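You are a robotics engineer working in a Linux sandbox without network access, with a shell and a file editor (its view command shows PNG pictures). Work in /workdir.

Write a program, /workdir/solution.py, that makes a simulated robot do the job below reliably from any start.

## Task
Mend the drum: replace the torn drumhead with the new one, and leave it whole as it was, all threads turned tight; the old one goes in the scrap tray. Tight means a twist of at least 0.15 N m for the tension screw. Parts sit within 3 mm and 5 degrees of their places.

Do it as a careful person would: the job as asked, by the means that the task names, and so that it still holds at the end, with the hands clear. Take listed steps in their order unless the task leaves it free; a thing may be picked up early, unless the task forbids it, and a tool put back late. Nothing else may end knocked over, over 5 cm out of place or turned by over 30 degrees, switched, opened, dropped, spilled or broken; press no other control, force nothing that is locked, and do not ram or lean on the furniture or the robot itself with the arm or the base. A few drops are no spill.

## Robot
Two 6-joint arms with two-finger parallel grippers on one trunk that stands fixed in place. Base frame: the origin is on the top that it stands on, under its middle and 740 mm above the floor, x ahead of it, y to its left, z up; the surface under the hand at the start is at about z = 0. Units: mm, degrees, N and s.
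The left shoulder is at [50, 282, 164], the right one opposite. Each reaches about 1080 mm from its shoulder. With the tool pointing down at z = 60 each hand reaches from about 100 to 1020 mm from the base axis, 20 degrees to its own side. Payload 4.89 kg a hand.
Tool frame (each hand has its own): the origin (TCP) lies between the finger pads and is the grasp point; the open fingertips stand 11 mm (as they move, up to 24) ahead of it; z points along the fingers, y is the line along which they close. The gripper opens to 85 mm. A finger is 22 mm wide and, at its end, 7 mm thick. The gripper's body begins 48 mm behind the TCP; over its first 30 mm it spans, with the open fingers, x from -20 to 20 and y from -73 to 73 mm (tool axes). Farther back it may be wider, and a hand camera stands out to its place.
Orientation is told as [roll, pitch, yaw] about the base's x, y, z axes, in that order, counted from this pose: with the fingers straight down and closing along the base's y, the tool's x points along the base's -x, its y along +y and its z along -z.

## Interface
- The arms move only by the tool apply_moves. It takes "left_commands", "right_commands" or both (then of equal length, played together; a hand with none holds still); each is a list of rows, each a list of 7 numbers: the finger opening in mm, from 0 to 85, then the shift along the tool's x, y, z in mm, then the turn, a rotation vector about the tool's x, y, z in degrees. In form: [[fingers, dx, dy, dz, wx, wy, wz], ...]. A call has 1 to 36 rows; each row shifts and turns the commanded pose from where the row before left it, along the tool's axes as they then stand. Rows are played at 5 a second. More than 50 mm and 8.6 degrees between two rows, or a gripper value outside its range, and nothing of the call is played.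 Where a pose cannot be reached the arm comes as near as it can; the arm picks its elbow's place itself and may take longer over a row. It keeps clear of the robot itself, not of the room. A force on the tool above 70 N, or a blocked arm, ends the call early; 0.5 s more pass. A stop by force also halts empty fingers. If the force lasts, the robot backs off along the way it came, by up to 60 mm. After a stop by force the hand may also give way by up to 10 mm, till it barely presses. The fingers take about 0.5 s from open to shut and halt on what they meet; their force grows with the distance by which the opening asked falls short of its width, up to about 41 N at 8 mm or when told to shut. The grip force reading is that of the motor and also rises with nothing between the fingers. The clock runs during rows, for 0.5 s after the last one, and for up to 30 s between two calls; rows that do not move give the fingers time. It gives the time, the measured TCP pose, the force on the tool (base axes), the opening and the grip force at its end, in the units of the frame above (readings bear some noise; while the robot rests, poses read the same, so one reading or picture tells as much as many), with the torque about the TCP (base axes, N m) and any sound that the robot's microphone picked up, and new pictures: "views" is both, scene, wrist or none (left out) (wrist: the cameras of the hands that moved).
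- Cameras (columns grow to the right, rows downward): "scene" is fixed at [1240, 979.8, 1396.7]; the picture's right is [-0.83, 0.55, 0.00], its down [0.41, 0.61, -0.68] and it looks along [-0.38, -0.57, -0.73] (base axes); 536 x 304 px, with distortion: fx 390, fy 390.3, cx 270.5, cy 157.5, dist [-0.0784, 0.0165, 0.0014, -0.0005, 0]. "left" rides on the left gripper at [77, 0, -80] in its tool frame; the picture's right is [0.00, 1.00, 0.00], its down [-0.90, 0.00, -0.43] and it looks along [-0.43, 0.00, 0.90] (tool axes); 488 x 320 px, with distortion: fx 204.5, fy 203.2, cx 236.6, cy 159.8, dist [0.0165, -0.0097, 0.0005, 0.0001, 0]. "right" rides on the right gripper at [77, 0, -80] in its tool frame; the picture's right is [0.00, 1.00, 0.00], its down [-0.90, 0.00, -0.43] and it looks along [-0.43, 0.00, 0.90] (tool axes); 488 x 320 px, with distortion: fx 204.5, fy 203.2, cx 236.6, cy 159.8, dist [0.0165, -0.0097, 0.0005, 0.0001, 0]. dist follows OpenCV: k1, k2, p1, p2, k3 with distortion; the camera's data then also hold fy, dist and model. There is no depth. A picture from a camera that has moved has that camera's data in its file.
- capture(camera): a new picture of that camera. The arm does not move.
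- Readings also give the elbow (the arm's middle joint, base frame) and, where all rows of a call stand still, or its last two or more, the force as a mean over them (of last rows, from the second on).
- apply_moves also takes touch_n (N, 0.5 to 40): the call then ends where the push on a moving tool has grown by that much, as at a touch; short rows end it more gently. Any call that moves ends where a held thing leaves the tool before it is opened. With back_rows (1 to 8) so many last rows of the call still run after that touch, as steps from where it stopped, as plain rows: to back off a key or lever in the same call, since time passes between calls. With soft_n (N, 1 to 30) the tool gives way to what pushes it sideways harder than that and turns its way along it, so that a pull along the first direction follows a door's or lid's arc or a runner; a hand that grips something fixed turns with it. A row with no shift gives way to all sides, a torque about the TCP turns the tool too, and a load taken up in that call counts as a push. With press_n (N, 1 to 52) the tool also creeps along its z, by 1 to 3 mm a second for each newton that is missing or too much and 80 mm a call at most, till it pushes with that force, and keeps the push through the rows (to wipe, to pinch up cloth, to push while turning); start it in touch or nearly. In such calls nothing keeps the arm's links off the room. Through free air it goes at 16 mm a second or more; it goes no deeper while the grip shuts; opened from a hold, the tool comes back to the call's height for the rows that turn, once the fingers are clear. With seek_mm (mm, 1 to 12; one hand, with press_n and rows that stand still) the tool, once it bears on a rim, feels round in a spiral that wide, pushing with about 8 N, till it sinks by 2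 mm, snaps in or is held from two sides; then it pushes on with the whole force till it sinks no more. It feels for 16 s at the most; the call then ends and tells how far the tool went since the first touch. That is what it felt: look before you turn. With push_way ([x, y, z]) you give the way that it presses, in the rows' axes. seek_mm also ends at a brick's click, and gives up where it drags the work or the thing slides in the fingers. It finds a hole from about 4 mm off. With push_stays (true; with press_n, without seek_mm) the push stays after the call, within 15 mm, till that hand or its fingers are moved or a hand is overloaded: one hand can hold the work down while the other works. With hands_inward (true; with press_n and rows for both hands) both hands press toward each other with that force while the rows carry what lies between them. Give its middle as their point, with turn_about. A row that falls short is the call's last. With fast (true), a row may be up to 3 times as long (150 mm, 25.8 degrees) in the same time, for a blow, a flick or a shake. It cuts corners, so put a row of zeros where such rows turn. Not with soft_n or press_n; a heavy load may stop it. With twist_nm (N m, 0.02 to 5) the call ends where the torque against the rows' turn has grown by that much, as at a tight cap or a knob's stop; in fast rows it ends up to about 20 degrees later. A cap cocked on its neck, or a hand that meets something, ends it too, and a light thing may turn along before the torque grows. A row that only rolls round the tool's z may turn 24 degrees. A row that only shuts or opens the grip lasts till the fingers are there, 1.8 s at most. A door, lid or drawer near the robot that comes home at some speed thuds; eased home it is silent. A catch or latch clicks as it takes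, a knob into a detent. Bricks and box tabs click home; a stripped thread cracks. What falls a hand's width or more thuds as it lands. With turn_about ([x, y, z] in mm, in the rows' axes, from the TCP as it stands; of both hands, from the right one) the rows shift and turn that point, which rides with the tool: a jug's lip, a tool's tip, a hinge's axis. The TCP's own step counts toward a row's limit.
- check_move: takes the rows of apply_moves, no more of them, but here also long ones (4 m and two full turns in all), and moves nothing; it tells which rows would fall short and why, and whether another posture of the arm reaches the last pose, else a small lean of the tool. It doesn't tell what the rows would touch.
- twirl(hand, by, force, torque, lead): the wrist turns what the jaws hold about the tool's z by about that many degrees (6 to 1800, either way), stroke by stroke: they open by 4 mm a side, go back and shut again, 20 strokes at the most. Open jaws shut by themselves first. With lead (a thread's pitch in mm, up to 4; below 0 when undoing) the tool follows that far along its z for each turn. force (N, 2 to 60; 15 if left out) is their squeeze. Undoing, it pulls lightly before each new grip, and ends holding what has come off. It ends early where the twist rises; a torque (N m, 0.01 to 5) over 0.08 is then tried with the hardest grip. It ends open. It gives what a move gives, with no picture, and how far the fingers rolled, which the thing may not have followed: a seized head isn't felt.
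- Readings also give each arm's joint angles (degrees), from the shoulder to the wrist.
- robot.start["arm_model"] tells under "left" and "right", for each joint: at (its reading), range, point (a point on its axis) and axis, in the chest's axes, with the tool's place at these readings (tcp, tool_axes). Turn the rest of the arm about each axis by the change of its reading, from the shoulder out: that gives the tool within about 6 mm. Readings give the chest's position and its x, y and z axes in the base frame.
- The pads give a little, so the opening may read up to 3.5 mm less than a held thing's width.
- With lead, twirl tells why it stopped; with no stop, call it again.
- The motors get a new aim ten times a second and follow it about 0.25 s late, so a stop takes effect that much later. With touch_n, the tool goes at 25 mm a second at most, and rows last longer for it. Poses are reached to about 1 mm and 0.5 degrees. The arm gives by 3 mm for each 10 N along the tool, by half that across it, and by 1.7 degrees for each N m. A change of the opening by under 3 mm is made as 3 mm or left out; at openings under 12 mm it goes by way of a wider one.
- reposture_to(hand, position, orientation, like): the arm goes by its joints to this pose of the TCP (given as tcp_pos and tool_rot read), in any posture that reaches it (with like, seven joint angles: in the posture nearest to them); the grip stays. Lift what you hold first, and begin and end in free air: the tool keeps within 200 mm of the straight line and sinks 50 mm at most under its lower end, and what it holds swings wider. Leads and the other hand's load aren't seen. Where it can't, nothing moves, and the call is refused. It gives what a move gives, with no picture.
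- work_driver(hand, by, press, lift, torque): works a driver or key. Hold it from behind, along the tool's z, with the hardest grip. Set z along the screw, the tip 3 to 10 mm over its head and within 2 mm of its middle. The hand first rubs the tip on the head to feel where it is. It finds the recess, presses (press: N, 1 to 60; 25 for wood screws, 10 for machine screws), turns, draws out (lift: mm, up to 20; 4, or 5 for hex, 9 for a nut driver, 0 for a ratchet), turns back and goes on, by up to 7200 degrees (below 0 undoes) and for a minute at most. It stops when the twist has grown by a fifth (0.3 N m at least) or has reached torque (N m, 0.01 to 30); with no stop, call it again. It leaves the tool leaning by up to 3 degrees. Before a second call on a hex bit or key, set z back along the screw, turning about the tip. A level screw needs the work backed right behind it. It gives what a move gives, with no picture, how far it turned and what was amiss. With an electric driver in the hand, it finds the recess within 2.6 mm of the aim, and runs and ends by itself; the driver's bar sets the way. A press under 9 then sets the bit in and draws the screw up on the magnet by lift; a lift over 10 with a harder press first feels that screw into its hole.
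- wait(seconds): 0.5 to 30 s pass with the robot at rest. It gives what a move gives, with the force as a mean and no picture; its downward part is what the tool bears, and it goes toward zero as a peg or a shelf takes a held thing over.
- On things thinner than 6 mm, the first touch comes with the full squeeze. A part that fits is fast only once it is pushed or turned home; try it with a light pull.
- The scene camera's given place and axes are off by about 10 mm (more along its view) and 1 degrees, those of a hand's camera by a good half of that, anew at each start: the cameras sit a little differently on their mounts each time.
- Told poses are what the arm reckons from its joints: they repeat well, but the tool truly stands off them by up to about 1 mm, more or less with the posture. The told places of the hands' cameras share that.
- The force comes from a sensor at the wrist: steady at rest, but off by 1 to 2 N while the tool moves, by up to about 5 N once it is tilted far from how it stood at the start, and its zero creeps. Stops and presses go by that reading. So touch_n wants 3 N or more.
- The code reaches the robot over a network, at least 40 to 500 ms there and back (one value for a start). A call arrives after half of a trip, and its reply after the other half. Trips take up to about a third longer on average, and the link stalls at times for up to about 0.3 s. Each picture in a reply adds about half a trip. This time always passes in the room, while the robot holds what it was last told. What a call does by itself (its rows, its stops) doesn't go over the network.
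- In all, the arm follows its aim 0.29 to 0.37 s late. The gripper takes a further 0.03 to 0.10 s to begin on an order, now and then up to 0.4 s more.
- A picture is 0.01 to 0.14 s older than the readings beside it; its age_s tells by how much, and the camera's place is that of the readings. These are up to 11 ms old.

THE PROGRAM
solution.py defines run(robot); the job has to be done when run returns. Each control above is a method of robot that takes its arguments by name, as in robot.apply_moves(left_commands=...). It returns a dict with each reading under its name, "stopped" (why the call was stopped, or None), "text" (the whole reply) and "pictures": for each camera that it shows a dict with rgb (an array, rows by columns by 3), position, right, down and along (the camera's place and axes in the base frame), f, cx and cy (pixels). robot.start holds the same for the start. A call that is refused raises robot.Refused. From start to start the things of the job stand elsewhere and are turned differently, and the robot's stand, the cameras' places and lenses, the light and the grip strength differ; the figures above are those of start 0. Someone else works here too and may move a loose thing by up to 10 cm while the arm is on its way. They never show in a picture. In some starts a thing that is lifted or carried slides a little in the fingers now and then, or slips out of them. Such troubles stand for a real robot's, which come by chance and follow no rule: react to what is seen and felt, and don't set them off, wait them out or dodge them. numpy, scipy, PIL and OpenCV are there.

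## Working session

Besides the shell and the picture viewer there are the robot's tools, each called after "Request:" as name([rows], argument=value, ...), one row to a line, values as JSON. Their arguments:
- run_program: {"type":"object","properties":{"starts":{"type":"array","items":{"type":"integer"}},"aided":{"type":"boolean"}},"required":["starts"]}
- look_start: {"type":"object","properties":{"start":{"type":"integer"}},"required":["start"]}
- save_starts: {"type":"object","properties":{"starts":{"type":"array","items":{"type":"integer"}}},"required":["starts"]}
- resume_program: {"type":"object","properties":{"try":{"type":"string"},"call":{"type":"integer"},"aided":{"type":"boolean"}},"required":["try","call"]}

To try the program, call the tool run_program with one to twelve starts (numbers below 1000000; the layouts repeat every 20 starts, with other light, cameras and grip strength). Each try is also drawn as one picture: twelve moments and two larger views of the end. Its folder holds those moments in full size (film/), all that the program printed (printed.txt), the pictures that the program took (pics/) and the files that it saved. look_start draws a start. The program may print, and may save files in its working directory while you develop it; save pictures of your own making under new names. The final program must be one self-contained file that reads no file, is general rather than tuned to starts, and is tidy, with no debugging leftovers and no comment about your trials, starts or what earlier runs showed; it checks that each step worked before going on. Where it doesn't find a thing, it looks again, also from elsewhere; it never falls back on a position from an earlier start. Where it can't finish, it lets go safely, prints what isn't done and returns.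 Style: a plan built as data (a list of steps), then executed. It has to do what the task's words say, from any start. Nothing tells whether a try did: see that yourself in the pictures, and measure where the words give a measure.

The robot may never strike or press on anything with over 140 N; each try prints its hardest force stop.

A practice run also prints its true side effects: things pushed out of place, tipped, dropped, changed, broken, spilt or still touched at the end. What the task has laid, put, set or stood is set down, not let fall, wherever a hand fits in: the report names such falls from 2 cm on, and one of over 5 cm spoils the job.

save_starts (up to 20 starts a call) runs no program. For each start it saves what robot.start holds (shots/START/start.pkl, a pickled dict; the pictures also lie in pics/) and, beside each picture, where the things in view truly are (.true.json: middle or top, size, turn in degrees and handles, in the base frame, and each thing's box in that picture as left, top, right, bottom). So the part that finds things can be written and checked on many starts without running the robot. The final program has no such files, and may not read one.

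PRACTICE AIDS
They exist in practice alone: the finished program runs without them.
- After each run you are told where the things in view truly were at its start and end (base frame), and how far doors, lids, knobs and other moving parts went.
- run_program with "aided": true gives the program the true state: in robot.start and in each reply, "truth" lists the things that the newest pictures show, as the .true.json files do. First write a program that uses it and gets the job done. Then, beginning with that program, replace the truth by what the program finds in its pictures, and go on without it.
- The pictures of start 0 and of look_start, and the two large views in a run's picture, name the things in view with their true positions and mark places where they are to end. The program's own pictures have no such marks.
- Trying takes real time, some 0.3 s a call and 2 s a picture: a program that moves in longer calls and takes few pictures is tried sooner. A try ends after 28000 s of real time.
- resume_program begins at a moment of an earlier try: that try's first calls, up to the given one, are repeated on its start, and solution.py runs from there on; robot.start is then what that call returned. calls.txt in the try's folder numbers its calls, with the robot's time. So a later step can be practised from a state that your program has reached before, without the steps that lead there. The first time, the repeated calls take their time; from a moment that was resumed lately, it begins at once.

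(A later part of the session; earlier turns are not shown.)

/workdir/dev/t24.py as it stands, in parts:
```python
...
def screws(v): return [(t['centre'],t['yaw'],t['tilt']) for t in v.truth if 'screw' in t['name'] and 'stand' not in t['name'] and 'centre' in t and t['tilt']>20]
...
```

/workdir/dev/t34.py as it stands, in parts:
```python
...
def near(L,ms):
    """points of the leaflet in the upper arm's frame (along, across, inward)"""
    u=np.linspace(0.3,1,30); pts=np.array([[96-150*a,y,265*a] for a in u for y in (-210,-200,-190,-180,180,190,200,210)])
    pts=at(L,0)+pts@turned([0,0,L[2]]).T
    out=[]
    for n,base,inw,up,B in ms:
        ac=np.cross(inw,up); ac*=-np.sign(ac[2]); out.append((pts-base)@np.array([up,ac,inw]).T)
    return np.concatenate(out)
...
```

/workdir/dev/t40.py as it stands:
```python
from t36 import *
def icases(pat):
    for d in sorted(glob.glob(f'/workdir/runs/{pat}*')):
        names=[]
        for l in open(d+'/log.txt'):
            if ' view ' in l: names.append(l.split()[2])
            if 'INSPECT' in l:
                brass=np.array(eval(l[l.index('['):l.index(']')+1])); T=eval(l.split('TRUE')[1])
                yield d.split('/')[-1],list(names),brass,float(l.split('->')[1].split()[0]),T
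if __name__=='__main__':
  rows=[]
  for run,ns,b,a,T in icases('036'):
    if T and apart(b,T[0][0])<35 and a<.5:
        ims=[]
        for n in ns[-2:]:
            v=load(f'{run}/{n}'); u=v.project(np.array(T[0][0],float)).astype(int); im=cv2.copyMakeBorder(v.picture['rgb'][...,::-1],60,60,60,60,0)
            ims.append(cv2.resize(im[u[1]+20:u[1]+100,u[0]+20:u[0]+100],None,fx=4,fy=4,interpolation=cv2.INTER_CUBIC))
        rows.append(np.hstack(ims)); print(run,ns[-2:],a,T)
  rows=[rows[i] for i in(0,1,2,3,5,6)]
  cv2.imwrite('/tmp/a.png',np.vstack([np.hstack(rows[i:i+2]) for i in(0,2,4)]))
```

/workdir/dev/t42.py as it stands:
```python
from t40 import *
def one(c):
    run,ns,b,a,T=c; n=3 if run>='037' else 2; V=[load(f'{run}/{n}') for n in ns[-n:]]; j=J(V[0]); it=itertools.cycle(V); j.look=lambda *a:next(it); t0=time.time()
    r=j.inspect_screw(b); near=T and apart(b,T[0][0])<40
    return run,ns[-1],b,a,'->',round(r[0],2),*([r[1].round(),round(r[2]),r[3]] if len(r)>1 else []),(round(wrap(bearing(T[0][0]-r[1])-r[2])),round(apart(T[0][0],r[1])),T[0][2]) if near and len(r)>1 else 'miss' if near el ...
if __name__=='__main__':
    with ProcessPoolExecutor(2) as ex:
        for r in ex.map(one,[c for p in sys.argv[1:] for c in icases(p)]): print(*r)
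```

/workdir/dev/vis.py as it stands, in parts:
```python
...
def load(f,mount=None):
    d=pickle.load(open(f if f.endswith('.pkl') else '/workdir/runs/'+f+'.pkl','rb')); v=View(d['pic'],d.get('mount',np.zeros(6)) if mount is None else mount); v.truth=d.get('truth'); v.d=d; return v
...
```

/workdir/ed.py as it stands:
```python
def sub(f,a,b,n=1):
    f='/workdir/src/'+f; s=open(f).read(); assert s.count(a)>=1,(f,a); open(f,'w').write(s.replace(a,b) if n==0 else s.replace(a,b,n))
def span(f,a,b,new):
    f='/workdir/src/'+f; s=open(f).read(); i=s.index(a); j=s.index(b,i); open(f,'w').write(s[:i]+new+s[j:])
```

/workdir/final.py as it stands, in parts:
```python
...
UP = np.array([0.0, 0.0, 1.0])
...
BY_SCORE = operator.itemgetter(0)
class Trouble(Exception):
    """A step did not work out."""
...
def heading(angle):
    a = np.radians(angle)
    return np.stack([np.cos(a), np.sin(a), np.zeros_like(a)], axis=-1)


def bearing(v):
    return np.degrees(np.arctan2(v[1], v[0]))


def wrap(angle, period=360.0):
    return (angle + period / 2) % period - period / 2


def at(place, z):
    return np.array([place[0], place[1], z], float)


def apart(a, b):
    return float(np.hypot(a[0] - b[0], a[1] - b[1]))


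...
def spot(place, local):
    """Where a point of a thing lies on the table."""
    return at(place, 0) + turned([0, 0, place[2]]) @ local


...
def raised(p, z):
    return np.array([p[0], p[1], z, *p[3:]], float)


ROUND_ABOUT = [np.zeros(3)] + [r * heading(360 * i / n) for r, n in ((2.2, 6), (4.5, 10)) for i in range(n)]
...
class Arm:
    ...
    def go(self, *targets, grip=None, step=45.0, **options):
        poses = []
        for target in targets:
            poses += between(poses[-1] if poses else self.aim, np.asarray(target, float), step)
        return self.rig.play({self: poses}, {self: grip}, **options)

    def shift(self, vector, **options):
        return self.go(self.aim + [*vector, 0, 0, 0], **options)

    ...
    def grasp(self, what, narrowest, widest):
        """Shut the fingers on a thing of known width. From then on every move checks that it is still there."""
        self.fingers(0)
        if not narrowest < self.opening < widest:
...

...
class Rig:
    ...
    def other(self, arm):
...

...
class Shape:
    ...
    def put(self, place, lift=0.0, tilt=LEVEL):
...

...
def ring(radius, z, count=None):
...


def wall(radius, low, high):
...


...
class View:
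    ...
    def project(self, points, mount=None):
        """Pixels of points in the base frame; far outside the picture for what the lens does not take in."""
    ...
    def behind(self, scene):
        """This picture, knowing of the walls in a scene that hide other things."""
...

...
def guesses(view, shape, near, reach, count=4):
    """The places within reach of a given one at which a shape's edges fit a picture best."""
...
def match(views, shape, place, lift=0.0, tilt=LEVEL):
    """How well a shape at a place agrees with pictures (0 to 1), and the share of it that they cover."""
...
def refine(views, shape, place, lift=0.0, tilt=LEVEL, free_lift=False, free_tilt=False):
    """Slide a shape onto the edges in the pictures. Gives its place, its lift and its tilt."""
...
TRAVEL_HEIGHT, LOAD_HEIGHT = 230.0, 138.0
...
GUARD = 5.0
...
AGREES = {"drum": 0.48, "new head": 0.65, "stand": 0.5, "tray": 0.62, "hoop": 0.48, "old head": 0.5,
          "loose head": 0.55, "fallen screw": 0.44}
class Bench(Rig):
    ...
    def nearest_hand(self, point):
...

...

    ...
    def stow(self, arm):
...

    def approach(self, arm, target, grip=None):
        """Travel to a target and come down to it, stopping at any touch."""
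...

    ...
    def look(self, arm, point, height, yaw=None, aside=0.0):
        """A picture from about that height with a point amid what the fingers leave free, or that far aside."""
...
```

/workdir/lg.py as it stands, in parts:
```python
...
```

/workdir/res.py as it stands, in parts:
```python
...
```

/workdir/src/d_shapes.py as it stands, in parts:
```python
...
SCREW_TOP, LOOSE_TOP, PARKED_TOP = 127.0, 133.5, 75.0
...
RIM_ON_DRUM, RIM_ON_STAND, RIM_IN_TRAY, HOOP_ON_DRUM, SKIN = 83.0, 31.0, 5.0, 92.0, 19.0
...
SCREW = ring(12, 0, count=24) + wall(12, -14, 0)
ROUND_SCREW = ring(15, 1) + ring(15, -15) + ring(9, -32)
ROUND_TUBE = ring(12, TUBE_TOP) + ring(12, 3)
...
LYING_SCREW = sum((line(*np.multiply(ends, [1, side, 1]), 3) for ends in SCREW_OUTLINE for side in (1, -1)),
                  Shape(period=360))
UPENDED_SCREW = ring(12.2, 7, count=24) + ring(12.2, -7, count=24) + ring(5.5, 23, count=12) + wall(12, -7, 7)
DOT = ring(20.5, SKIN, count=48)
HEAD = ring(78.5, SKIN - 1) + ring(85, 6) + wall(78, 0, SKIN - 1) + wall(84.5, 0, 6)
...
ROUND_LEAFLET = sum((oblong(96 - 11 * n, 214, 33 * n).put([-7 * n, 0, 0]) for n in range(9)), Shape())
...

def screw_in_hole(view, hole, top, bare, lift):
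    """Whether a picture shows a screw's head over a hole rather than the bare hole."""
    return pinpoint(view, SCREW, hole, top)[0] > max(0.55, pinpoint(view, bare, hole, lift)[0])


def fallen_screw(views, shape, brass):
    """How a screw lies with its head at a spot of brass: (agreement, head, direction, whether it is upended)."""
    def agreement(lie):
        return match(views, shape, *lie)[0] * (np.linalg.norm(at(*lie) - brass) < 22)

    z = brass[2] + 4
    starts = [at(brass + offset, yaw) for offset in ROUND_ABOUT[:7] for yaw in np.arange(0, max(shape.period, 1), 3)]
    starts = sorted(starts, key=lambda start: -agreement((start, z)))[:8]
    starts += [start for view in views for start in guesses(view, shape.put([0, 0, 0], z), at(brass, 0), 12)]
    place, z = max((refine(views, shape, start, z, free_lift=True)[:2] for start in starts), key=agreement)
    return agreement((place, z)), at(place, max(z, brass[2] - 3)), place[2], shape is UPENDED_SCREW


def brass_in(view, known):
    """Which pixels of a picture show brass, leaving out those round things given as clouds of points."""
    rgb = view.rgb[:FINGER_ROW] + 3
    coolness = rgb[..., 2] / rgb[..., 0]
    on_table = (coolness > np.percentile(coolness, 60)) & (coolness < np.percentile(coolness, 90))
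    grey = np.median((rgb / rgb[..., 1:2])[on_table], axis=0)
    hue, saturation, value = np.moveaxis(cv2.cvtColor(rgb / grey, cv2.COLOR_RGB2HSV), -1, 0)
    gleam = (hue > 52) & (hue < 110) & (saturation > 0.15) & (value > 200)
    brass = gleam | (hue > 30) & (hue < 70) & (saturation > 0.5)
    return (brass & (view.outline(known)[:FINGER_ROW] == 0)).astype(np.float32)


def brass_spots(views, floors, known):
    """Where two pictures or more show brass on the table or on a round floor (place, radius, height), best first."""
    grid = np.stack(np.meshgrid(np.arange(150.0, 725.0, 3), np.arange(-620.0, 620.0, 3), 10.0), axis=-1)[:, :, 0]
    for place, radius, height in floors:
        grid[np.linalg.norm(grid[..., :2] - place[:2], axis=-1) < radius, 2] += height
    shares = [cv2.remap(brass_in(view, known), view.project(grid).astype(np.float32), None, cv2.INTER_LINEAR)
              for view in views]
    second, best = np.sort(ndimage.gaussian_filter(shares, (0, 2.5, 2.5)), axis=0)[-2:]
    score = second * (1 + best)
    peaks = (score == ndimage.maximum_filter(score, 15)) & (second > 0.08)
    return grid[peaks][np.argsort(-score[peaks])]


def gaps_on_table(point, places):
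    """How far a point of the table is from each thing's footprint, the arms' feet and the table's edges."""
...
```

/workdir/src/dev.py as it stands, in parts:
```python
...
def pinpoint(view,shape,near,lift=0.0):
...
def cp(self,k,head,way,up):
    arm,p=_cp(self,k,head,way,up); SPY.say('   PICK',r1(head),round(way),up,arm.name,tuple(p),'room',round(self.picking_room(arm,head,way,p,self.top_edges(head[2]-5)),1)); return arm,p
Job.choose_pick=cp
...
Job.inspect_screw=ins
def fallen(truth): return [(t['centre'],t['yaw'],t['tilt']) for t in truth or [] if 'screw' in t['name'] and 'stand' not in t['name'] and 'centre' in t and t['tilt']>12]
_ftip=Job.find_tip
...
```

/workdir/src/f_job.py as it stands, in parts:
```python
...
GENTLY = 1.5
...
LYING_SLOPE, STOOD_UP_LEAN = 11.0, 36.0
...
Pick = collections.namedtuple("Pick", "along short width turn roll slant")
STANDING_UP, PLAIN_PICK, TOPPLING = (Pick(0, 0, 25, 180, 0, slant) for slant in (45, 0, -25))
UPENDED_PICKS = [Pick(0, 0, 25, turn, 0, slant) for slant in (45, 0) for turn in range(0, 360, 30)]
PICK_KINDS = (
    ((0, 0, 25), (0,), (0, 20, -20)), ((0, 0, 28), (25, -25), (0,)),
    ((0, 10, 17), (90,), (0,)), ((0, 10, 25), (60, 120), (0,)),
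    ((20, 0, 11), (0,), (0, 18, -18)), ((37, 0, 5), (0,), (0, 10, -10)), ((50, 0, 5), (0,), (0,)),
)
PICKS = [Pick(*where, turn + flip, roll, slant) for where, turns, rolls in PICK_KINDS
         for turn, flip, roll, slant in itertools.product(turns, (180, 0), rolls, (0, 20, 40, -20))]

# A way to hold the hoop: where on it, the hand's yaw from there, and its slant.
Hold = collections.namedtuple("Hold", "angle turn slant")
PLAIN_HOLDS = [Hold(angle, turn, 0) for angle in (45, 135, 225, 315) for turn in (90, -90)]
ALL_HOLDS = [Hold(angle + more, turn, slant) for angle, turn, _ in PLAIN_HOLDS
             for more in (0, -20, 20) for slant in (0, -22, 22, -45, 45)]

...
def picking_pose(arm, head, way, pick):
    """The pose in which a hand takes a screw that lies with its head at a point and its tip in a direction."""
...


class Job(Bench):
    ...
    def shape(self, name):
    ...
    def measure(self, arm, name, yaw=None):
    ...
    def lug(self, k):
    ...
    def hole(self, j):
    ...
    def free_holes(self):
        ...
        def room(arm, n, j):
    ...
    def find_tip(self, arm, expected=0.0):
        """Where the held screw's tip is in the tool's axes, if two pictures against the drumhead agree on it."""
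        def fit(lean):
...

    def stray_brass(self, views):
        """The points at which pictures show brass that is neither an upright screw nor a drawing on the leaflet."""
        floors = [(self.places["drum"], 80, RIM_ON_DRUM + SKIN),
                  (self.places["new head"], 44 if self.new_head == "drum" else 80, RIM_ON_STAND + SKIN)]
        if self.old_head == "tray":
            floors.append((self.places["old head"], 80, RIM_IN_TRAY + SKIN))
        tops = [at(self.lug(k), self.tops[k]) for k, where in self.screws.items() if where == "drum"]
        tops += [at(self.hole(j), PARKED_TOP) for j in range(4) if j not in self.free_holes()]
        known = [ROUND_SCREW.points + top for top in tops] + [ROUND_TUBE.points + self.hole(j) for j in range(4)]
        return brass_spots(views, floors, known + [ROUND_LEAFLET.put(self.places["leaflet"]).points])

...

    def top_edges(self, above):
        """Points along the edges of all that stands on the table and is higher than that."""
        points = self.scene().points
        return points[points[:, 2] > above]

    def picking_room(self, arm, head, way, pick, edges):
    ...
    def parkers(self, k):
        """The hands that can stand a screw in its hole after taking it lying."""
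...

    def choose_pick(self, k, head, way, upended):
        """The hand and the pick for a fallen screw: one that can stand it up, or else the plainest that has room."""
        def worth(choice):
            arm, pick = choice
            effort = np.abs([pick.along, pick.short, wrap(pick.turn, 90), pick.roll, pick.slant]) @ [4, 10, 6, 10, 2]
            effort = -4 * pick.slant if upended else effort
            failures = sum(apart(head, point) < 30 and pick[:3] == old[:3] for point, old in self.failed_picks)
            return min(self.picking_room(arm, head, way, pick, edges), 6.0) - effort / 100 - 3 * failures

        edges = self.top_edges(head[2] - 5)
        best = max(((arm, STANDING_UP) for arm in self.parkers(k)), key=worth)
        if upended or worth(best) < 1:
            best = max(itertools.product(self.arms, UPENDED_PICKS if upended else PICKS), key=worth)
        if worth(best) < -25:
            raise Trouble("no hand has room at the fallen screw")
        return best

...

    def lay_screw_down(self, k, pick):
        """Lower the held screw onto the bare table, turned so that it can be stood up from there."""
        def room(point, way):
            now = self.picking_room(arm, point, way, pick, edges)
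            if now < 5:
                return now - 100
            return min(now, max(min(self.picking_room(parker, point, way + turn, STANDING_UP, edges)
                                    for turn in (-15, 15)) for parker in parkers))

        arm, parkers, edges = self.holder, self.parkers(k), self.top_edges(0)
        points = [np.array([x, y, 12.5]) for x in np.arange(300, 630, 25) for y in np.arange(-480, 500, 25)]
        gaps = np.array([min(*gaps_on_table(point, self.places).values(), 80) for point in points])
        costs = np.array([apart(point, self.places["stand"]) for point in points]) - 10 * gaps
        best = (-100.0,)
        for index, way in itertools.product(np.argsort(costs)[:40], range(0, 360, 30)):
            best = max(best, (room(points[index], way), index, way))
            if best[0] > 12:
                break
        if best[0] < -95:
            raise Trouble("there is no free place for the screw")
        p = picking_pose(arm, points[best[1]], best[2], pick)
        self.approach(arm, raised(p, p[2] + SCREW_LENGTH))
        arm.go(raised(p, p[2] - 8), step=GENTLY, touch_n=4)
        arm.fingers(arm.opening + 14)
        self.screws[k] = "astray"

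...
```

```bash
cd /workdir; for s in 163 146 153 149; do echo == $s; grep -E '^!!|PICK|INSPECT|TIP|STEP (drop|recover)' runs/039_start$s/log.txt | grep -v -- '-> 0.0 ' | awk '/not found/{n++} n<2' | cut -c1-150; done
```

```text
== 163
== STEP drop 0 call 149 
!! dropped 0 0 [466.6, 128.4, 165.4]
== STEP recover 0 call 158 
   INSPECT [450.0, 286.0, 10.0] -> 0.4 [437.8, 290.6, 12.1] -96 False TRUE [([165.0, 165.0, 9.0], 108.0, 79)]
!! TROUBLE Trouble('the fallen screw was not found')
   INSPECT [447.0, 301.0, 10.0] -> 0.41 [437.4, 290.9, 12.5] -95 False TRUE [([165.0, 165.0, 9.0], 108.0, 79)]
== 146
== STEP drop 0 call 129 
!! dropped 0 0 [427.5, 88.0, 195.0]
== STEP recover 0 call 139 
== STEP drop 1 call 141 
!! dropped 2 2 [498.1, -82.9, 230.0]
== STEP recover 1 call 151 
   INSPECT [537.0, -53.0, 112.0] -> 0.5 [542.0, -55.2, 116.5] 212 False TRUE [([522.0, -68.0, 110.0], -78.0, 79), ([428.0, 93.0, 31.0], -54.0, 25)]
   INSPECT [471.0, 265.0, 10.0] -> 0.39 [460.3, 269.8, 13.7] -93 False TRUE [([522.0, -68.0, 110.0], -78.0, 79), ([428.0, 93.0, 31.0], -54.0, 25)]
   INSPECT [423.0, 100.0, 10.0] -> 0.43 [434.3, 93.1, 7.6] 14 False TRUE [([522.0, -68.0, 110.0], -78.0, 79), ([428.0, 93.0, 31.0], -54.0, 25)]
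   INSPECT [420.0, 73.0, 10.0] -> 0.35 [417.6, 89.5, 11.9] 15 False TRUE [([522.0, -68.0, 110.0], -78.0, 79), ([428.0, 93.0, 31.0], -54.0, 25)]
   PICK [542.0, -55.2, 116.5] 212 False left (0, 0, 25, 180, 0, 45) room 6.2
   TIP ([31.7, -0.7, 65.9], 32)
   INSPECT [432.0, 82.0, 10.0] -> 0.37 [439.4, 74.6, 19.2] 0 True TRUE [([429.0, 95.0, 31.0], -53.0, 25)]
   INSPECT [471.0, 271.0, 10.0] -> 0.39 [460.3, 270.0, 14.2] -93 False TRUE [([429.0, 95.0, 31.0], -53.0, 25)]
!! TROUBLE Trouble('the fallen screw was not found')
   INSPECT [441.0, 67.0, 10.0] -> 0.36 [439.0, 74.9, 14.8] 0 True TRUE [([429.0, 95.0, 31.0], -53.0, 25)]
   INSPECT [468.0, 271.0, 10.0] -> 0.39 [460.2, 270.2, 13.7] -93 False TRUE [([429.0, 95.0, 31.0], -53.0, 25)]
== 153
== STEP drop 0 call 134 
!! dropped 0 0 [443.7, 63.8, 222.9]
== STEP recover 0 call 143 
   INSPECT [405.0, 115.0, 10.0] -> 0.58 [407.6, 117.0, 16.6] 257 False TRUE [([402.0, 93.0, 9.0], 169.0, 79)]
   PICK [407.6, 117.0, 16.6] 257 False left (0, 0, 25, 180, 0, 45) room 15.2
   TIP ([34.4, -0.4, 64.9], 35)
== STEP drop 1 call 228 
!! dropped 2 2 [564.9, -184.3, 230.0]
== STEP recover 1 call 237 
   INSPECT [567.0, -188.0, 112.0] -> 0.29 [553.9, -189.9, 124.3] 138 False TRUE []
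!! TROUBLE Trouble('the fallen screw was not found')
   INSPECT [453.0, 298.0, 10.0] -> 0.38 [441.2, 316.7, 13.8] -85 False TRUE []
== 149
== STEP drop 0 call 149 
!! dropped 0 0 [412.8, 180.0, 167.8]
== STEP recover 0 call 159 
   INSPECT [366.0, 193.0, 10.0] -> 0.59 [367.7, 198.0, 16.5] -88 False TRUE [([367.0, 170.0, 9.0], 175.0, 79)]
   PICK [367.7, 198.0, 16.5] -88 False left (0, 0, 25, 180, 0, 45) room 3.1
!! TROUBLE Trouble('the left hand met something on its way down')
   INSPECT [366.0, 196.0, 10.0] -> 0.59 [367.9, 197.7, 15.6] 272 False TRUE [([367.0, 170.0, 9.0], 175.0, 79)]
   PICK [367.9, 197.7, 15.6] 272 False left (0, 10, 17, 270, 0, 0) room 17.3
   INSPECT [378.0, 76.0, 10.0] -> 0.68 [379.4, 71.1, 17.1] 89 False TRUE [([378.0, 96.0, 8.0], -10.0, 80)]
   PICK [379.4, 71.1, 17.1] 89 False left (0, 0, 25, 180, 0, 45) room 37.8
   TIP ([34.6, 0.8, 64.8], 35)
== STEP drop 1 call 247 
!! dropped 2 2 [624.1, -7.1, 230.0]
== STEP recover 1 call 256 
   INSPECT [555.0, 88.0, 112.0] -> 0.53 [552.7, 93.8, 116.9] 254 False TRUE [([545.0, 69.0, 110.0], -156.0, 79)]
   PICK [552.7, 93.8, 116.9] 254 False left (0, 10, 17, 90, 0, 0) room 6.3
   INSPECT [378.0, 76.0, 10.0] -> 0.69 [375.6, 70.3, 17.7] 90 False TRUE [([375.0, 95.0, 8.0], 34.0, 80)]
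   PICK [375.6, 70.3, 17.7] 90 False left (0, 0, 25, 180, 0, 45) room 41.5
   TIP ([34.3, 1.4, 65.0], 35)
== STEP drop 2 call 323 
!! dropped 0 1 [445.0, 153.3, 230.0]
== STEP recover 2 call 333 
   INSPECT [540.0, 259.0, 10.0] -> 0.79 [538.2, 258.5, 10.7] 0 True TRUE [([538.0, 257.0, 34.0], 11.0, 180)]
   PICK [538.2, 258.5, 10.7] 0 True left (0, 0, 25, 60, 0, 0) room 6.7
   INSPECT [372.0, 46.0, 10.0] -> 0.75 [374.7, 46.6, 10.4] 0 True TRUE [([374.0, 45.0, 34.0], -78.0, 180)]
   PICK [374.7, 46.6, 10.4] 0 True left (0, 0, 25, 60, 0, 45) room 16.2
   INSPECT [375.0, 58.0, 10.0] -> 0.64 [375.5, 53.3, 17.6] 90 False TRUE [([375.0, 78.0, 9.0], -170.0, 79)]
   PICK [375.5, 53.3, 17.6] 90 False left (0, 0, 25, 180, 0, 45) room 40.9
   TIP ([34.1, 1.7, 65.0], 35)
```

```bash
cd /workdir; python lg.py 039_start146 'recover 0' | cut -c1-150 | head -8;  python lg.py 039_start146 'recover 1' > /tmp/l.txt; n=$(grep -n 'TIP' /tmp/l.txt | head -1 | cut -d: -f1); sed -n "$((n+1)),$((n+24))p" /tmp/l.txt | cut -c1-200; cd dev; cat > t41.py <<'EOF'
from t40 import *
def crop(f,p,half=40,s=4):
    v=load(f); u=v.project(np.array(p,float)).astype(int); im=cv2.copyMakeBorder(v.picture['rgb'][...,::-1],200,200,200,200,0)
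    return cv2.resize(im[u[1]+200-half:u[1]+200+half,u[0]+200-half:u[0]+200+half],None,fx=s,fy=s,interpolation=cv2.INTER_CUBIC)
if __name__=='__main__':
  rows=[]
  for pat,p,first in(('039_start146',(429,95,31),'v0141l'),('039_start153',(564,-184,125),None)):
    run,ns,b,a,T=[c for c in icases(pat) if apart(c[2],p)<35 and c[3]>0][0]; print(ns[-4:])
    rows.append(np.hstack([crop(f'{run}/{n}',p) for n in [first or ns[-4]]+ns[-3:]]))
  cv2.imwrite('/tmp/a.png',np.vstack(rows))
EOF
python t41.py
```

```text
== STEP recover 0 call 139 
#140 t=344.7 l 515.3 52.4 229.1 -0.2 0.2 -78.2 F 0.2 -0.3 -0.5 T -0.02 o 40 0.1 
#141 view v0141l drum 505 -88 50 58 0 new 433 -343 40 79 0 hoop 504 -88 102 58 0 crew 483 6 94 58 0 crew 486 82 41 -125 2 crew 526 -182 94 58 0 crew 4
   fit 150 0.65 1 508.7 87.1 12 was 507.2 86.8 11.9
   pin 24 0.59 438.1 86.7 off -2 14.1
   pin 32 0.31 438.6 71.2 off -1.5 -1.3
#243 t=590.3 l 514.1 51.9 229.8 -0.1 0.3 -78.4 F 0.6 -0.5 -1 T -0.02 o 24.8 41.9 
#244 view v0244l drum 505 -88 50 58 0 new 433 -343 40 79 0 hoop 504 -88 102 58 0 crew 483 6 94 58 0 crew 512 64 193 132 35 crew 526 -182 94 58 0 crew 428 93 31 -54 25 tor 504 -88 92 58 0 tand 509 87 2
   fit 150 0.65 1 509.3 87.1 11.9 was 507.1 86 11.8
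#245 t=592.8 l 485 90.6 230.4 0 -32.9 -78.1 F 1.8 0.2 -1.2 T -0.2 o 24.8 42.1 
#246 t=597.6 l 485.2 91.1 131.1 0 -32.3 -78.1 F 0.8 0.3 -0.6 T -0.12 o 24.8 42.1 touch_n: 5
#247 t=598.6 l 485.2 91.1 131.3 0 -32.3 -78.1 F 0.8 0.4 -0.9 T -0.12 o 24.8 42.1 
#248 t=602.4 l 485.5 90.7 112.9 0 -32.3 -78.1 F 1.5 0.2 -1.3 T -0.15 o 24.8 41.8 touch_n: 3.5 row 15 left TOUCH
#249 t=603.4 l 485.5 90.5 117.2 0 -32.3 -78.1 F 1.2 -0.1 -1.3 T -0.15 o 24.8 42.2 
#250 t=604.4 l 487.7 91.2 117.4 -0.1 -32.3 -78.1 F 0.9 0 -1.2 T -0.12 o 24.8 41.4 
#251 t=605.5 l 487.7 91.2 117.2 0 -32.8 -78.1 F 1.1 -0.1 -1 T -0.13 o 24.8 41.9 
#252 t=606.5 l 487.1 90.3 115.9 0 -32.2 -78.1 F 1.1 0.2 -1.1 T -0.14 o 24.8 41.6 
#253 t=608 l 487 90.4 112.9 -0.1 -32.3 -78.1 F 0.7 -0.1 -1 T -0.12 o 24.8 41.4 touch_n: 3.5 row 4 left TOUCH
#254 t=609.1 l 487 90.2 117.7 0 -32.3 -78.1 F 0.5 0.2 -1.1 T -0.1 o 24.8 42 
#255 t=610.1 l 486.2 92.1 116.5 0 -32.3 -78.1 F 0.8 0.1 -1.8 T -0.1 o 24.8 41.6 
#256 t=611.1 l 486.6 93.3 117.5 0 -32.8 -78.1 F 1.3 0.3 -1.5 T -0.15 o 24.8 41.6 
#257 t=612.2 l 486.6 93.2 117.3 0 -32.2 -78.1 F 1.3 0.5 -1.2 T -0.15 o 24.8 41.3 
#258 t=613.8 l 486.5 92.7 113.9 -0.1 -32.3 -78.1 F 1 -0.3 -1.3 T -0.13 o 24.8 41.6 touch_n: 3.5 row 5 left TOUCH
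#259 t=614.9 l 486.7 92.8 118.2 0 -32.2 -78.1 F 1.5 0.6 -1.6 T -0.19 o 24.8 41.7 
#260 t=615.9 l 484.3 93 117.6 0 -32.2 -78.1 F 1.2 0.5 -1.2 T -0.15 o 24.8 42 
#261 t=622.2 l 484.9 92.6 79.6 -0.1 -32.2 -78.1 F 0.8 0.9 -1.1 T -0.13 o 24.8 41.4 touch_n: 3.5 row 27 left TOUCH
#262 t=623.6 l 485 92.6 79.6 0 -32.7 -78.1 F 1.11 0.32 -0.95 T -0.14 o 38 0.1 
#263 t=626.1 l 515.9 53 230.4 0.2 -0.2 -77.9 F 0.7 -0.2 0.1 T 0 o 38 0 
#264 view v0264l drum 505 -88 50 58 0 new 433 -343 40 79 0 hoop 504 -88 102 58 0 crew 483 6 94 58 0 crew 487 83 41 128 2 crew 526 -182 94 58 0 crew 429 95 31 -53 25 tor 504 -88 92 58 0 tand 510 88 23 
   fit 150 0.57 1 555.6 98.4 11.3 was 509.3 87.1 11.9
['v0191r', 'v0194l', 'v0196l', 'v0198l']
['v0248r', 'v0250r', 'v0252r', 'v0254r']
```

View /tmp/a.png

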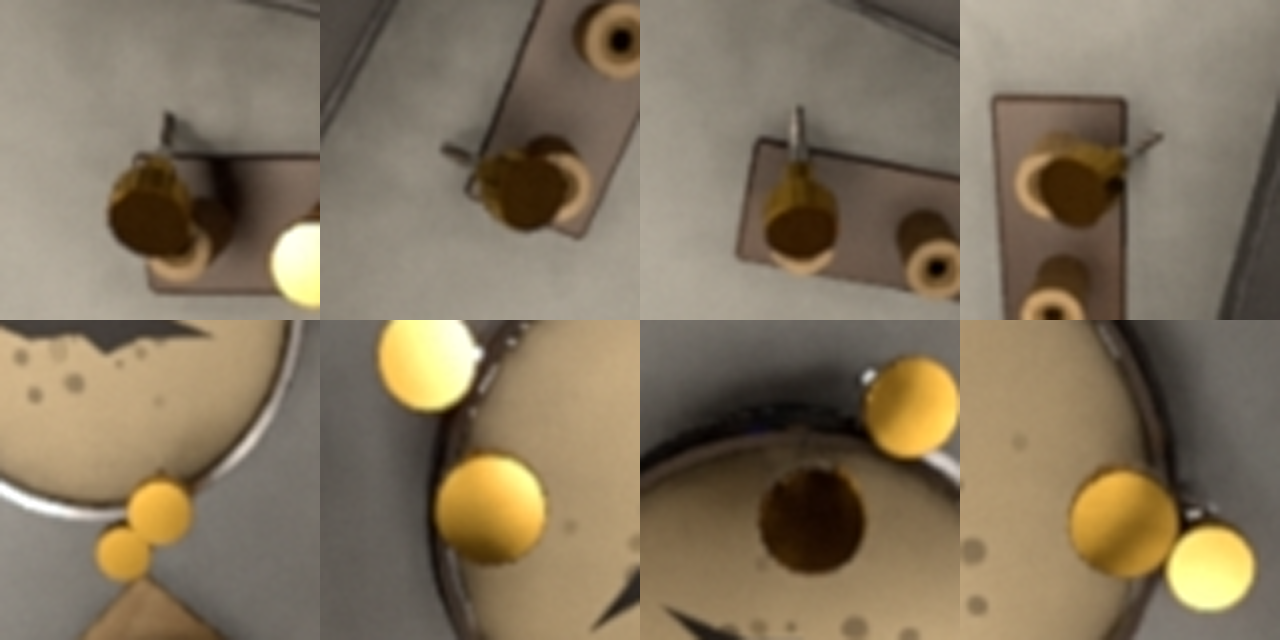

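```bash
cd /workdir; cat > /tmp/e.py <<'EOF'
from ed import *
sub('d_shapes.py','DOT = ring(20.5','STANDING_SCREW = ring(12, 7, count=24) + wall(11.5, -7, 7)\nDOT = ring(20.5')
span('d_shapes.py','def screw_in_hole(','def brass_in(','''def screw_in_hole(view, hole, top, bare, lift):
    """Whether a picture shows a screw's head over a hole rather than the bare hole."""
    agreement, place = pinpoint(view, SCREW, hole, top)
    return agreement > max(0.55, pinpoint(view, bare, hole, lift)[0]) and apart(place, hole) < 7


def fallen_screw(views, shape, brass):
    """How a screw in some posture has its head at a spot of brass: (agreement, head, direction, posture)."""
    def agreement(lie):
        return match(views, shape, *lie)[0] * (np.linalg.norm(at(*lie) - at(brass, z)) < reach + 10)

    z, reach = (brass[2] + 45, 25) if shape is STANDING_SCREW else (brass[2] + 4, 12)
    starts = [at(brass + offset, yaw) for offset in ROUND_ABOUT[:7] for yaw in np.arange(0, max(shape.period, 1), 3)]
    starts = sorted(starts, key=lambda start: -agreement((start, z)))[:8]
    starts += [start for view in views for start in guesses(view, shape.put([0, 0, 0], z), at(brass, 0), reach)]
    place, lift = max((refine(views, shape, start, z, free_lift=True)[:2] for start in starts), key=agreement)
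    return agreement((place, lift)), at(place, max(lift, brass[2] - 3)), place[2], shape


''')
sub('d_shapes.py','np.arange(150.0, 725.0, 3)','np.arange(60.0, 725.0, 3)')
span('f_job.py','    def stray_brass(','    def top_edges(','''    def screw_tops(self):
        """The tops of the screws that are known to be in the drum or in the stand."""
        tops = [at(self.lug(k), self.tops[k]) for k, where in self.screws.items() if where == "drum"]
        return tops + [at(self.hole(j), PARKED_TOP) for j in range(4) if j not in self.free_holes()]

    def stray_brass(self, views):
        """The points at which pictures show brass that is neither a known screw nor a drawing on the leaflet."""
        floors = [(self.places["drum"], 80, RIM_ON_DRUM + SKIN),
                  (self.places["new head"], 44 if self.new_head == "drum" else 80, RIM_ON_STAND + SKIN)]
        if self.old_head == "tray":
            floors.append((self.places["old head"], 80, RIM_IN_TRAY + SKIN))
        known = [ROUND_SCREW.points + top for top in self.screw_tops()]
        known += [ROUND_TUBE.points + self.hole(j) for j in range(4)]
        return brass_spots(views, floors, known + [ROUND_LEAFLET.put(self.places["leaflet"]).points])

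    def find_fallen_screw(self, near):
        """The middle of a fallen screw's head, the direction of its tip, and its posture."""
        middle = at(self.places["drum"] + self.places["stand"], 0) / 2
        around = [middle + [x, y, 0] for y in (0, 220, -220, 400, -400) for x in (-80, 90)]
        around += [spot(self.places["leaflet"], [x, y, 0]) for y in (290, -290) for x in (60, -20)]
        views, inspected, best = [], [], (0.0,)
        for count, point in enumerate([near, near, *around]):
            with contextlib.suppress(NoView):
                views.append(self.look(self.nearest_hand(point), point, 380, 180 * count + 90 * (count // 2)))
            spots = self.stray_brass(views)[:8] if len(views) > 1 else []
            for brass in sorted(spots, key=lambda brass: apart(brass, self.places["tray"]) < 50):
                if all(apart(brass, other) > 20 for other in inspected):
                    inspected.append(brass)
                    with contextlib.suppress(NoView):
                        best = max(best, self.inspect_screw(brass), key=BY_SCORE)
                    if best[0] > AGREES["fallen screw"] + 0.06:
                        return best[1:]
        if best[0] < AGREES["fallen screw"]:
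            raise Trouble("the fallen screw was not found")
        return best[1:]

    def inspect_screw(self, near):
        """Look from three open sides at what may be a fallen screw. Gives the agreement, and how it lies."""
        arm, height, scene = self.nearest_hand(near), max(TRAVEL_HEIGHT, near[2] + 150), self.scene()
        neighbour = min((self.places[name] for name in ("drum", "new head")), key=lambda place: apart(place, near))
        views = [self.look(arm, near, height, bearing(neighbour - near) + turn).behind(scene) for turn in (-80, 0, 80)]
        spots = [brass for brass in self.stray_brass(views) if apart(brass, near) < 30]
        fits = [fallen_screw(views, posture, brass) for posture in PICKS for brass in spots[:2]]
        known = self.screw_tops() + [self.hole(j) for j in range(4)]
        fits = [fit for fit in fits if all(apart(fit[1], point) > 6 for point in known)]
        return max(fits, key=BY_SCORE, default=(0.0,))

''')
span('f_job.py','UPENDED_PICKS = ','# A way to hold the hoop','''PICK_KINDS = (
    ((0, 0, 25), (0,), (0, 20, -20)), ((0, 0, 28), (25, -25), (0,)),
    ((0, 10, 17), (90,), (0,)), ((0, 10, 25), (60, 120), (0,)),
    ((20, 0, 11), (0,), (0, 18, -18)), ((37, 0, 5), (0,), (0, 10, -10)), ((50, 0, 5), (0,), (0,)),
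)
PICKS = {
    LYING_SCREW: [Pick(*where, turn + flip, roll, slant) for where, turns, rolls in PICK_KINDS
                  for turn, flip, roll, slant in itertools.product(turns, (180, 0), rolls, (0, 20, 40, -20))],
    UPENDED_SCREW: [Pick(0, 0, 25, turn, 0, slant) for slant in (45, 0) for turn in range(0, 360, 30)],
    STANDING_SCREW: [Pick(0, 0, 25, turn, 0, 0) for turn in range(0, 360, 30)],
}

''')
span('f_job.py','    def choose_pick(','    def lay_screw_down(','''    def choose_pick(self, k, head, way, posture):
        """The hand and the pick for a fallen screw: one that can stand it up, or else the plainest that has room."""
        def worth(choice):
            arm, pick = choice
            effort = np.abs([pick.along, pick.short, wrap(pick.turn, 90), pick.roll, pick.slant]) @ [4, 10, 6, 10, 2]
            effort = effort if posture is LYING_SCREW else -4 * pick.slant
            failures = sum(apart(head, point) < 30 and pick[:4] == old[:4] for point, old in self.failed_picks)
            failures += sum(apart(head, point) < 30 and pick[:3] == old[:3] for point, old in self.failed_picks)
            return min(self.picking_room(arm, head, way, pick, edges), 6.0) - effort / 100 - 2 * failures

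        edges = self.top_edges(head[2] - 5)
        best = max(((arm, STANDING_UP) for arm in self.parkers(k)), key=worth)
        if posture is not LYING_SCREW or worth(best) < 1:
            best = max(itertools.product(self.arms, PICKS[posture]), key=worth)
        if worth(best) < -25:
            raise Trouble("no hand has room at the fallen screw")
        return best

    def pick_up_screw(self, k, head, way, posture):
        """Take a fallen screw. Unless the hand can then stand it up, it is laid down where there is more room."""
        if gaps_on_table(head, self.places)["tray"] < 80:
            self.measure(self.nearest_hand(head), "tray")
        arm, pick = self.choose_pick(k, head, way, posture)
        p = picking_pose(arm, head, way, pick)
        self.holder = arm
        self.failed_picks.append((head, pick))
        self.stow(self.other(arm))
        self.approach(arm, raised(p, p[2] + 14), pick.width + 12)
        if not arm.go(p if posture is STANDING_SCREW else raised(p, p[2] - 5), step=GENTLY, touch_n=4):
            arm.shift([0, 0, 1.5])
        arm.grasp("screw", pick.width / 4, 30.0)
        self.screws[k], self.tip = "hand", None
        if not arm.shift([0, 0, 40], step=5, touch_n=GUARD):
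            arm.shift(22 * heading(bearing(head - self.places["drum"])) - 2 * UP, step=3)
            if not arm.shift([0, 0, 40], step=5, touch_n=GUARD):
                raise Trouble("the screw is caught where it lies")
        self.failed_picks.pop()
        if posture is UPENDED_SCREW:
            pick = TOPPLING if pick.slant else pick
        elif posture is STANDING_SCREW:
            self.tip = self.find_tip(arm)
        elif pick == STANDING_UP:
            self.tip = self.find_tip(arm, STOOD_UP_LEAN)
        if self.tip is None:
            self.lay_screw_down(k, pick)

''')
sub('dev.py',"round(way),up,arm.name","round(way),posture(up),arm.name")
sub('dev.py',"round(r[2]),r[3]] if","round(r[2]),posture(r[3])] if")
sub('dev.py',"def fallen(truth): return [(t['centre'],t['yaw'],t['tilt']) for t in truth or [] if 'screw' in t['name'] and 'stand' not in t['name'] and 'centre' in t and t['tilt']>12]","def posture(s): return {LYING_SCREW:'lying',UPENDED_SCREW:'upended',STANDING_SCREW:'standing'}[s]\ndef fallen(truth): return [(t['centre'],t['yaw'],t['tilt']) for t in truth or [] if 'screw' in t['name'] and 'stand' not in t['name'] and 'centre' in t and (t['tilt']>12 or min(abs(t['centre'][2]-z) for z in(41,94,99))>3)]")
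EOF
PYTHONPATH=. python /tmp/e.py; cd dev; sed -i 's/round(r\[2\]),r\[3\]\] if/round(r[2]),"LUS"[list(PICKS).index(r[3])]] if/' t42.py; OMP_NUM_THREADS=1 timeout 570 python t42.py 039_start146 039_start153 039_start149 039_start161 039_start157 > /tmp/o.txt; grep -v ghost /tmp/o.txt | cut -c5-120 | grep -v '0.0 miss'; echo; grep ghost /tmp/o.txt | awk -F'-> ' '{print $2,$1}' | sort -r | head -12
```

```text
start146 v0167r [537. -53. 112.] 0.5 -> 0.5 [542. -55. 117.] 212 L (1, 24, 79) 4
start146 v0282l [432.  82.  10.] 0.37 -> 0.55 [435.  85.  56.] 0 S (119, 11, 25) 5
start146 v0346l [441.  67.  10.] 0.36 -> 0.59 [435.  85.  56.] 0 S (120, 12, 25) 5
start146 v0396l [441.  67.  10.] 0.39 -> 0.55 [435.  85.  56.] 0 S (120, 12, 25) 5
start146 v0452l [441.  64.  10.] 0.36 -> 0.54 [435.  85.  56.] 0 S (119, 12, 25) 5
start146 v0502l [441.  64.  10.] 0.36 -> 0.54 [435.  85.  56.] 0 S (120, 11, 25) 5
start153 v0161l [405. 115.  10.] 0.58 -> 0.58 [408. 117.  17.] 257 L (0, 25, 79) 4
start149 v0175l [366. 193.  10.] 0.59 -> 0.59 [368. 198.  16.] -88 L (-3, 28, 79) 5
start149 v0197l [366. 196.  10.] 0.59 -> 0.59 [368. 198.  16.] 272 L (-4, 28, 79) 5
start149 v0228l [378.  76.  10.] 0.68 -> 0.68 [379.  71.  17.] 89 L (4, 25, 80) 5
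start149 v0274l [555.  88. 112.] 0.53 -> 0.53 [553.  94. 117.] 254 L (-1, 26, 79) 5
start149 v0305l [378.  76.  10.] 0.69 -> 0.69 [376.  70.  18.] 90 L (2, 25, 80) 4
start149 v0349l [540. 259.  10.] 0.79 -> 0.79 [538. 259.  11.] 0 U (-96, 2, 180) 5
start149 v0382l [372.  46.  10.] 0.75 -> 0.75 [375.  47.  10.] 0 U (-114, 2, 180) 4
start149 v0411l [375.  58.  10.] 0.64 -> 0.64 [376.  53.  18.] 90 L (2, 25, 79) 4
start161 v0155l [339.  34.  10.] 0.6 -> 0.6 [341.  36.  14.] 224 L (0, 25, 79) 4
start161 v0210r [ 576. -113.  112.] 0.62 -> 0.62 [ 570. -117.  115.] 22 L (-1, 27, 79) 4
start161 v0306r [510. -14.  10.] 0.69 -> 0.69 [511. -12.  14.] 210 L (3, 26, 79) 4
start161 v0339r [375.  -8.  10.] 0.67 -> 0.67 [376.  -4.  15.] 270 L (0, 27, 80) 4
start157 v0148l [408.  85.  10.] 0.54 -> 0.54 [406.  86.  18.] 47 L (-3, 25, 86) 5
start157 v0178l [621. 427.  10.] 0.68 -> 0.68 [624. 422.  14.] 119 L (2, 25, 79) 4
start157 v0229l [723. -20.  10.] 0.57 -> 0.57 [726. -14.  15.] 183 L (4, 26, 79) 5
start157 v0257l [627. 427.  10.] 0.66 -> 0.66 [628. 422.  14.] 122 L (2, 25, 79) 4
start157 v0304l [432.  43.  10.] 0.67 -> 0.67 [430.  38.  16.] 58 L (-1, 25, 79) 4
start157 v0334l [624. 424.  10.] 0.69 -> 0.69 [625. 420.  15.] 116 L (2, 25, 80) 4

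0.82 [ 563. -183.  162.] 0 S ghost 5 039_start153 v0254r [ 567. -188.  112.] 0.29 
0.81 [ 563. -183.  161.] 0 S ghost 5 039_start153 v0514r [ 576. -185.  112.] 0.25 
0.76 [ 563. -183.  161.] 0 S ghost 5 039_start153 v0402r [ 576. -185.  112.] 0.25 
0.52 [434.  83.  54.] 0 S ghost 5 039_start146 v0216l [420.  73.  10.] 0.35 
0.5 [434.  83.  53.] 0 S ghost 5 039_start146 v0198l [423. 100.  10.] 0.43 
0.39 [460. 270.  14.] -93 L ghost 5 039_start146 v0360l [468. 271.  10.] 0.39 
0.39 [460. 270.  14.] -93 L ghost 5 039_start146 v0296l [471. 271.  10.] 0.39 
0.39 [460. 270.  14.] -93 L ghost 5 039_start146 v0174l [471. 265.  10.] 0.39 
0.39 [441. 317.  14.] -86 L ghost 5 039_start153 v0371l [450. 328.  10.] 0.39 
0.38 [459. 270.  14.] -92 L ghost 5 039_start146 v0458l [468. 250.  10.] 0.38 
0.38 [457. 270.  14.] -89 L ghost 5 039_start146 v0424l [468. 283.  10.] 0.38 
0.38 [441. 317.  14.] -85 L ghost 5 039_start153 v0315l [453. 298.  10.] 0.38 
```

```bash
cd /workdir; sed -i 's/np.arange(60.0, 725.0, 3)/np.arange(60.0, 740.0, 3)/' src/d_shapes.py; python res.py 039_start146 'recover 0' v/exp_drop.py
```

```text
call 139
```

Request:
resume_program(try="039_start146", call=139, aided=true)

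```text
start 146: the program ran to its end; ended at 1107 s after 319 calls; force stops 0; side effects: none; picture: runs/040_start146/film.png
truly, at the start (base frame, mm): small drum middle [504.0, -89.0, 50.0], turned 58.0 degrees; new drumhead middle [433.0, -343.0, 40.0], turned 79.0 degrees; drum hoop middle [504.0, -89.0, 102.0], turned 58.0 degrees; tension screw middle [483.0, 5.0, 94.0], turned 58.0 degrees; tension screw middle [410.0, -110.0, 94.0], turned 58.0 degrees; tension screw middle [525.0, -182.0, 94.0], turned 58.0 degrees; tension screw middle [598.0, -68.0, 94.0], turned 58.0 degrees; torn drumhead middle [504.0, -89.0, 92.0], turned 58.0 degrees; scrap tray top [470.0, 249.0, 5.0], turned 90.0 degrees; scrap tray middle [470.0, 249.0, 14.0], turned 90.0 degrees; screw stand middle [507.0, 86.0, 23.0], turned 102.0 degrees; drumhead stand middle [433.0, -343.0, 24.0], turned 79.0 degrees
truly, at the end (base frame, mm): small drum middle [505.0, -88.0, 50.0], turned 58.0 degrees; new drumhead middle [433.0, -343.0, 40.0], turned 79.0 degrees; drum hoop middle [505.0, -88.0, 102.0], turned 58.0 degrees; tension screw middle [483.0, 6.0, 94.0], turned 58.0 degrees; tension screw middle [488.0, 81.0, 41.0], turned 31.0 degrees; tension screw middle [526.0, -182.0, 94.0], turned 58.0 degrees; tension screw middle [441.0, 71.0, 41.0], turned -117.0 degrees; torn drumhead middle [505.0, -88.0, 92.0], turned 58.0 degrees; scrap tray top [470.0, 249.0, 5.0], turned 90.0 degrees; screw stand middle [511.0, 86.0, 23.0], turned 102.0 degrees; scrap tray middle [470.0, 249.0, 14.0], turned 90.0 degrees; drum leaflet middle [200.0, -60.0, 133.0], turned 89.0 degrees; drumhead stand middle [433.0, -343.0, 24.0], turned 79.0 degrees
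recover 2: what the left hand held has left its fingers
The drum is mended.
time 1106.8 calls 458 cpu 78
```

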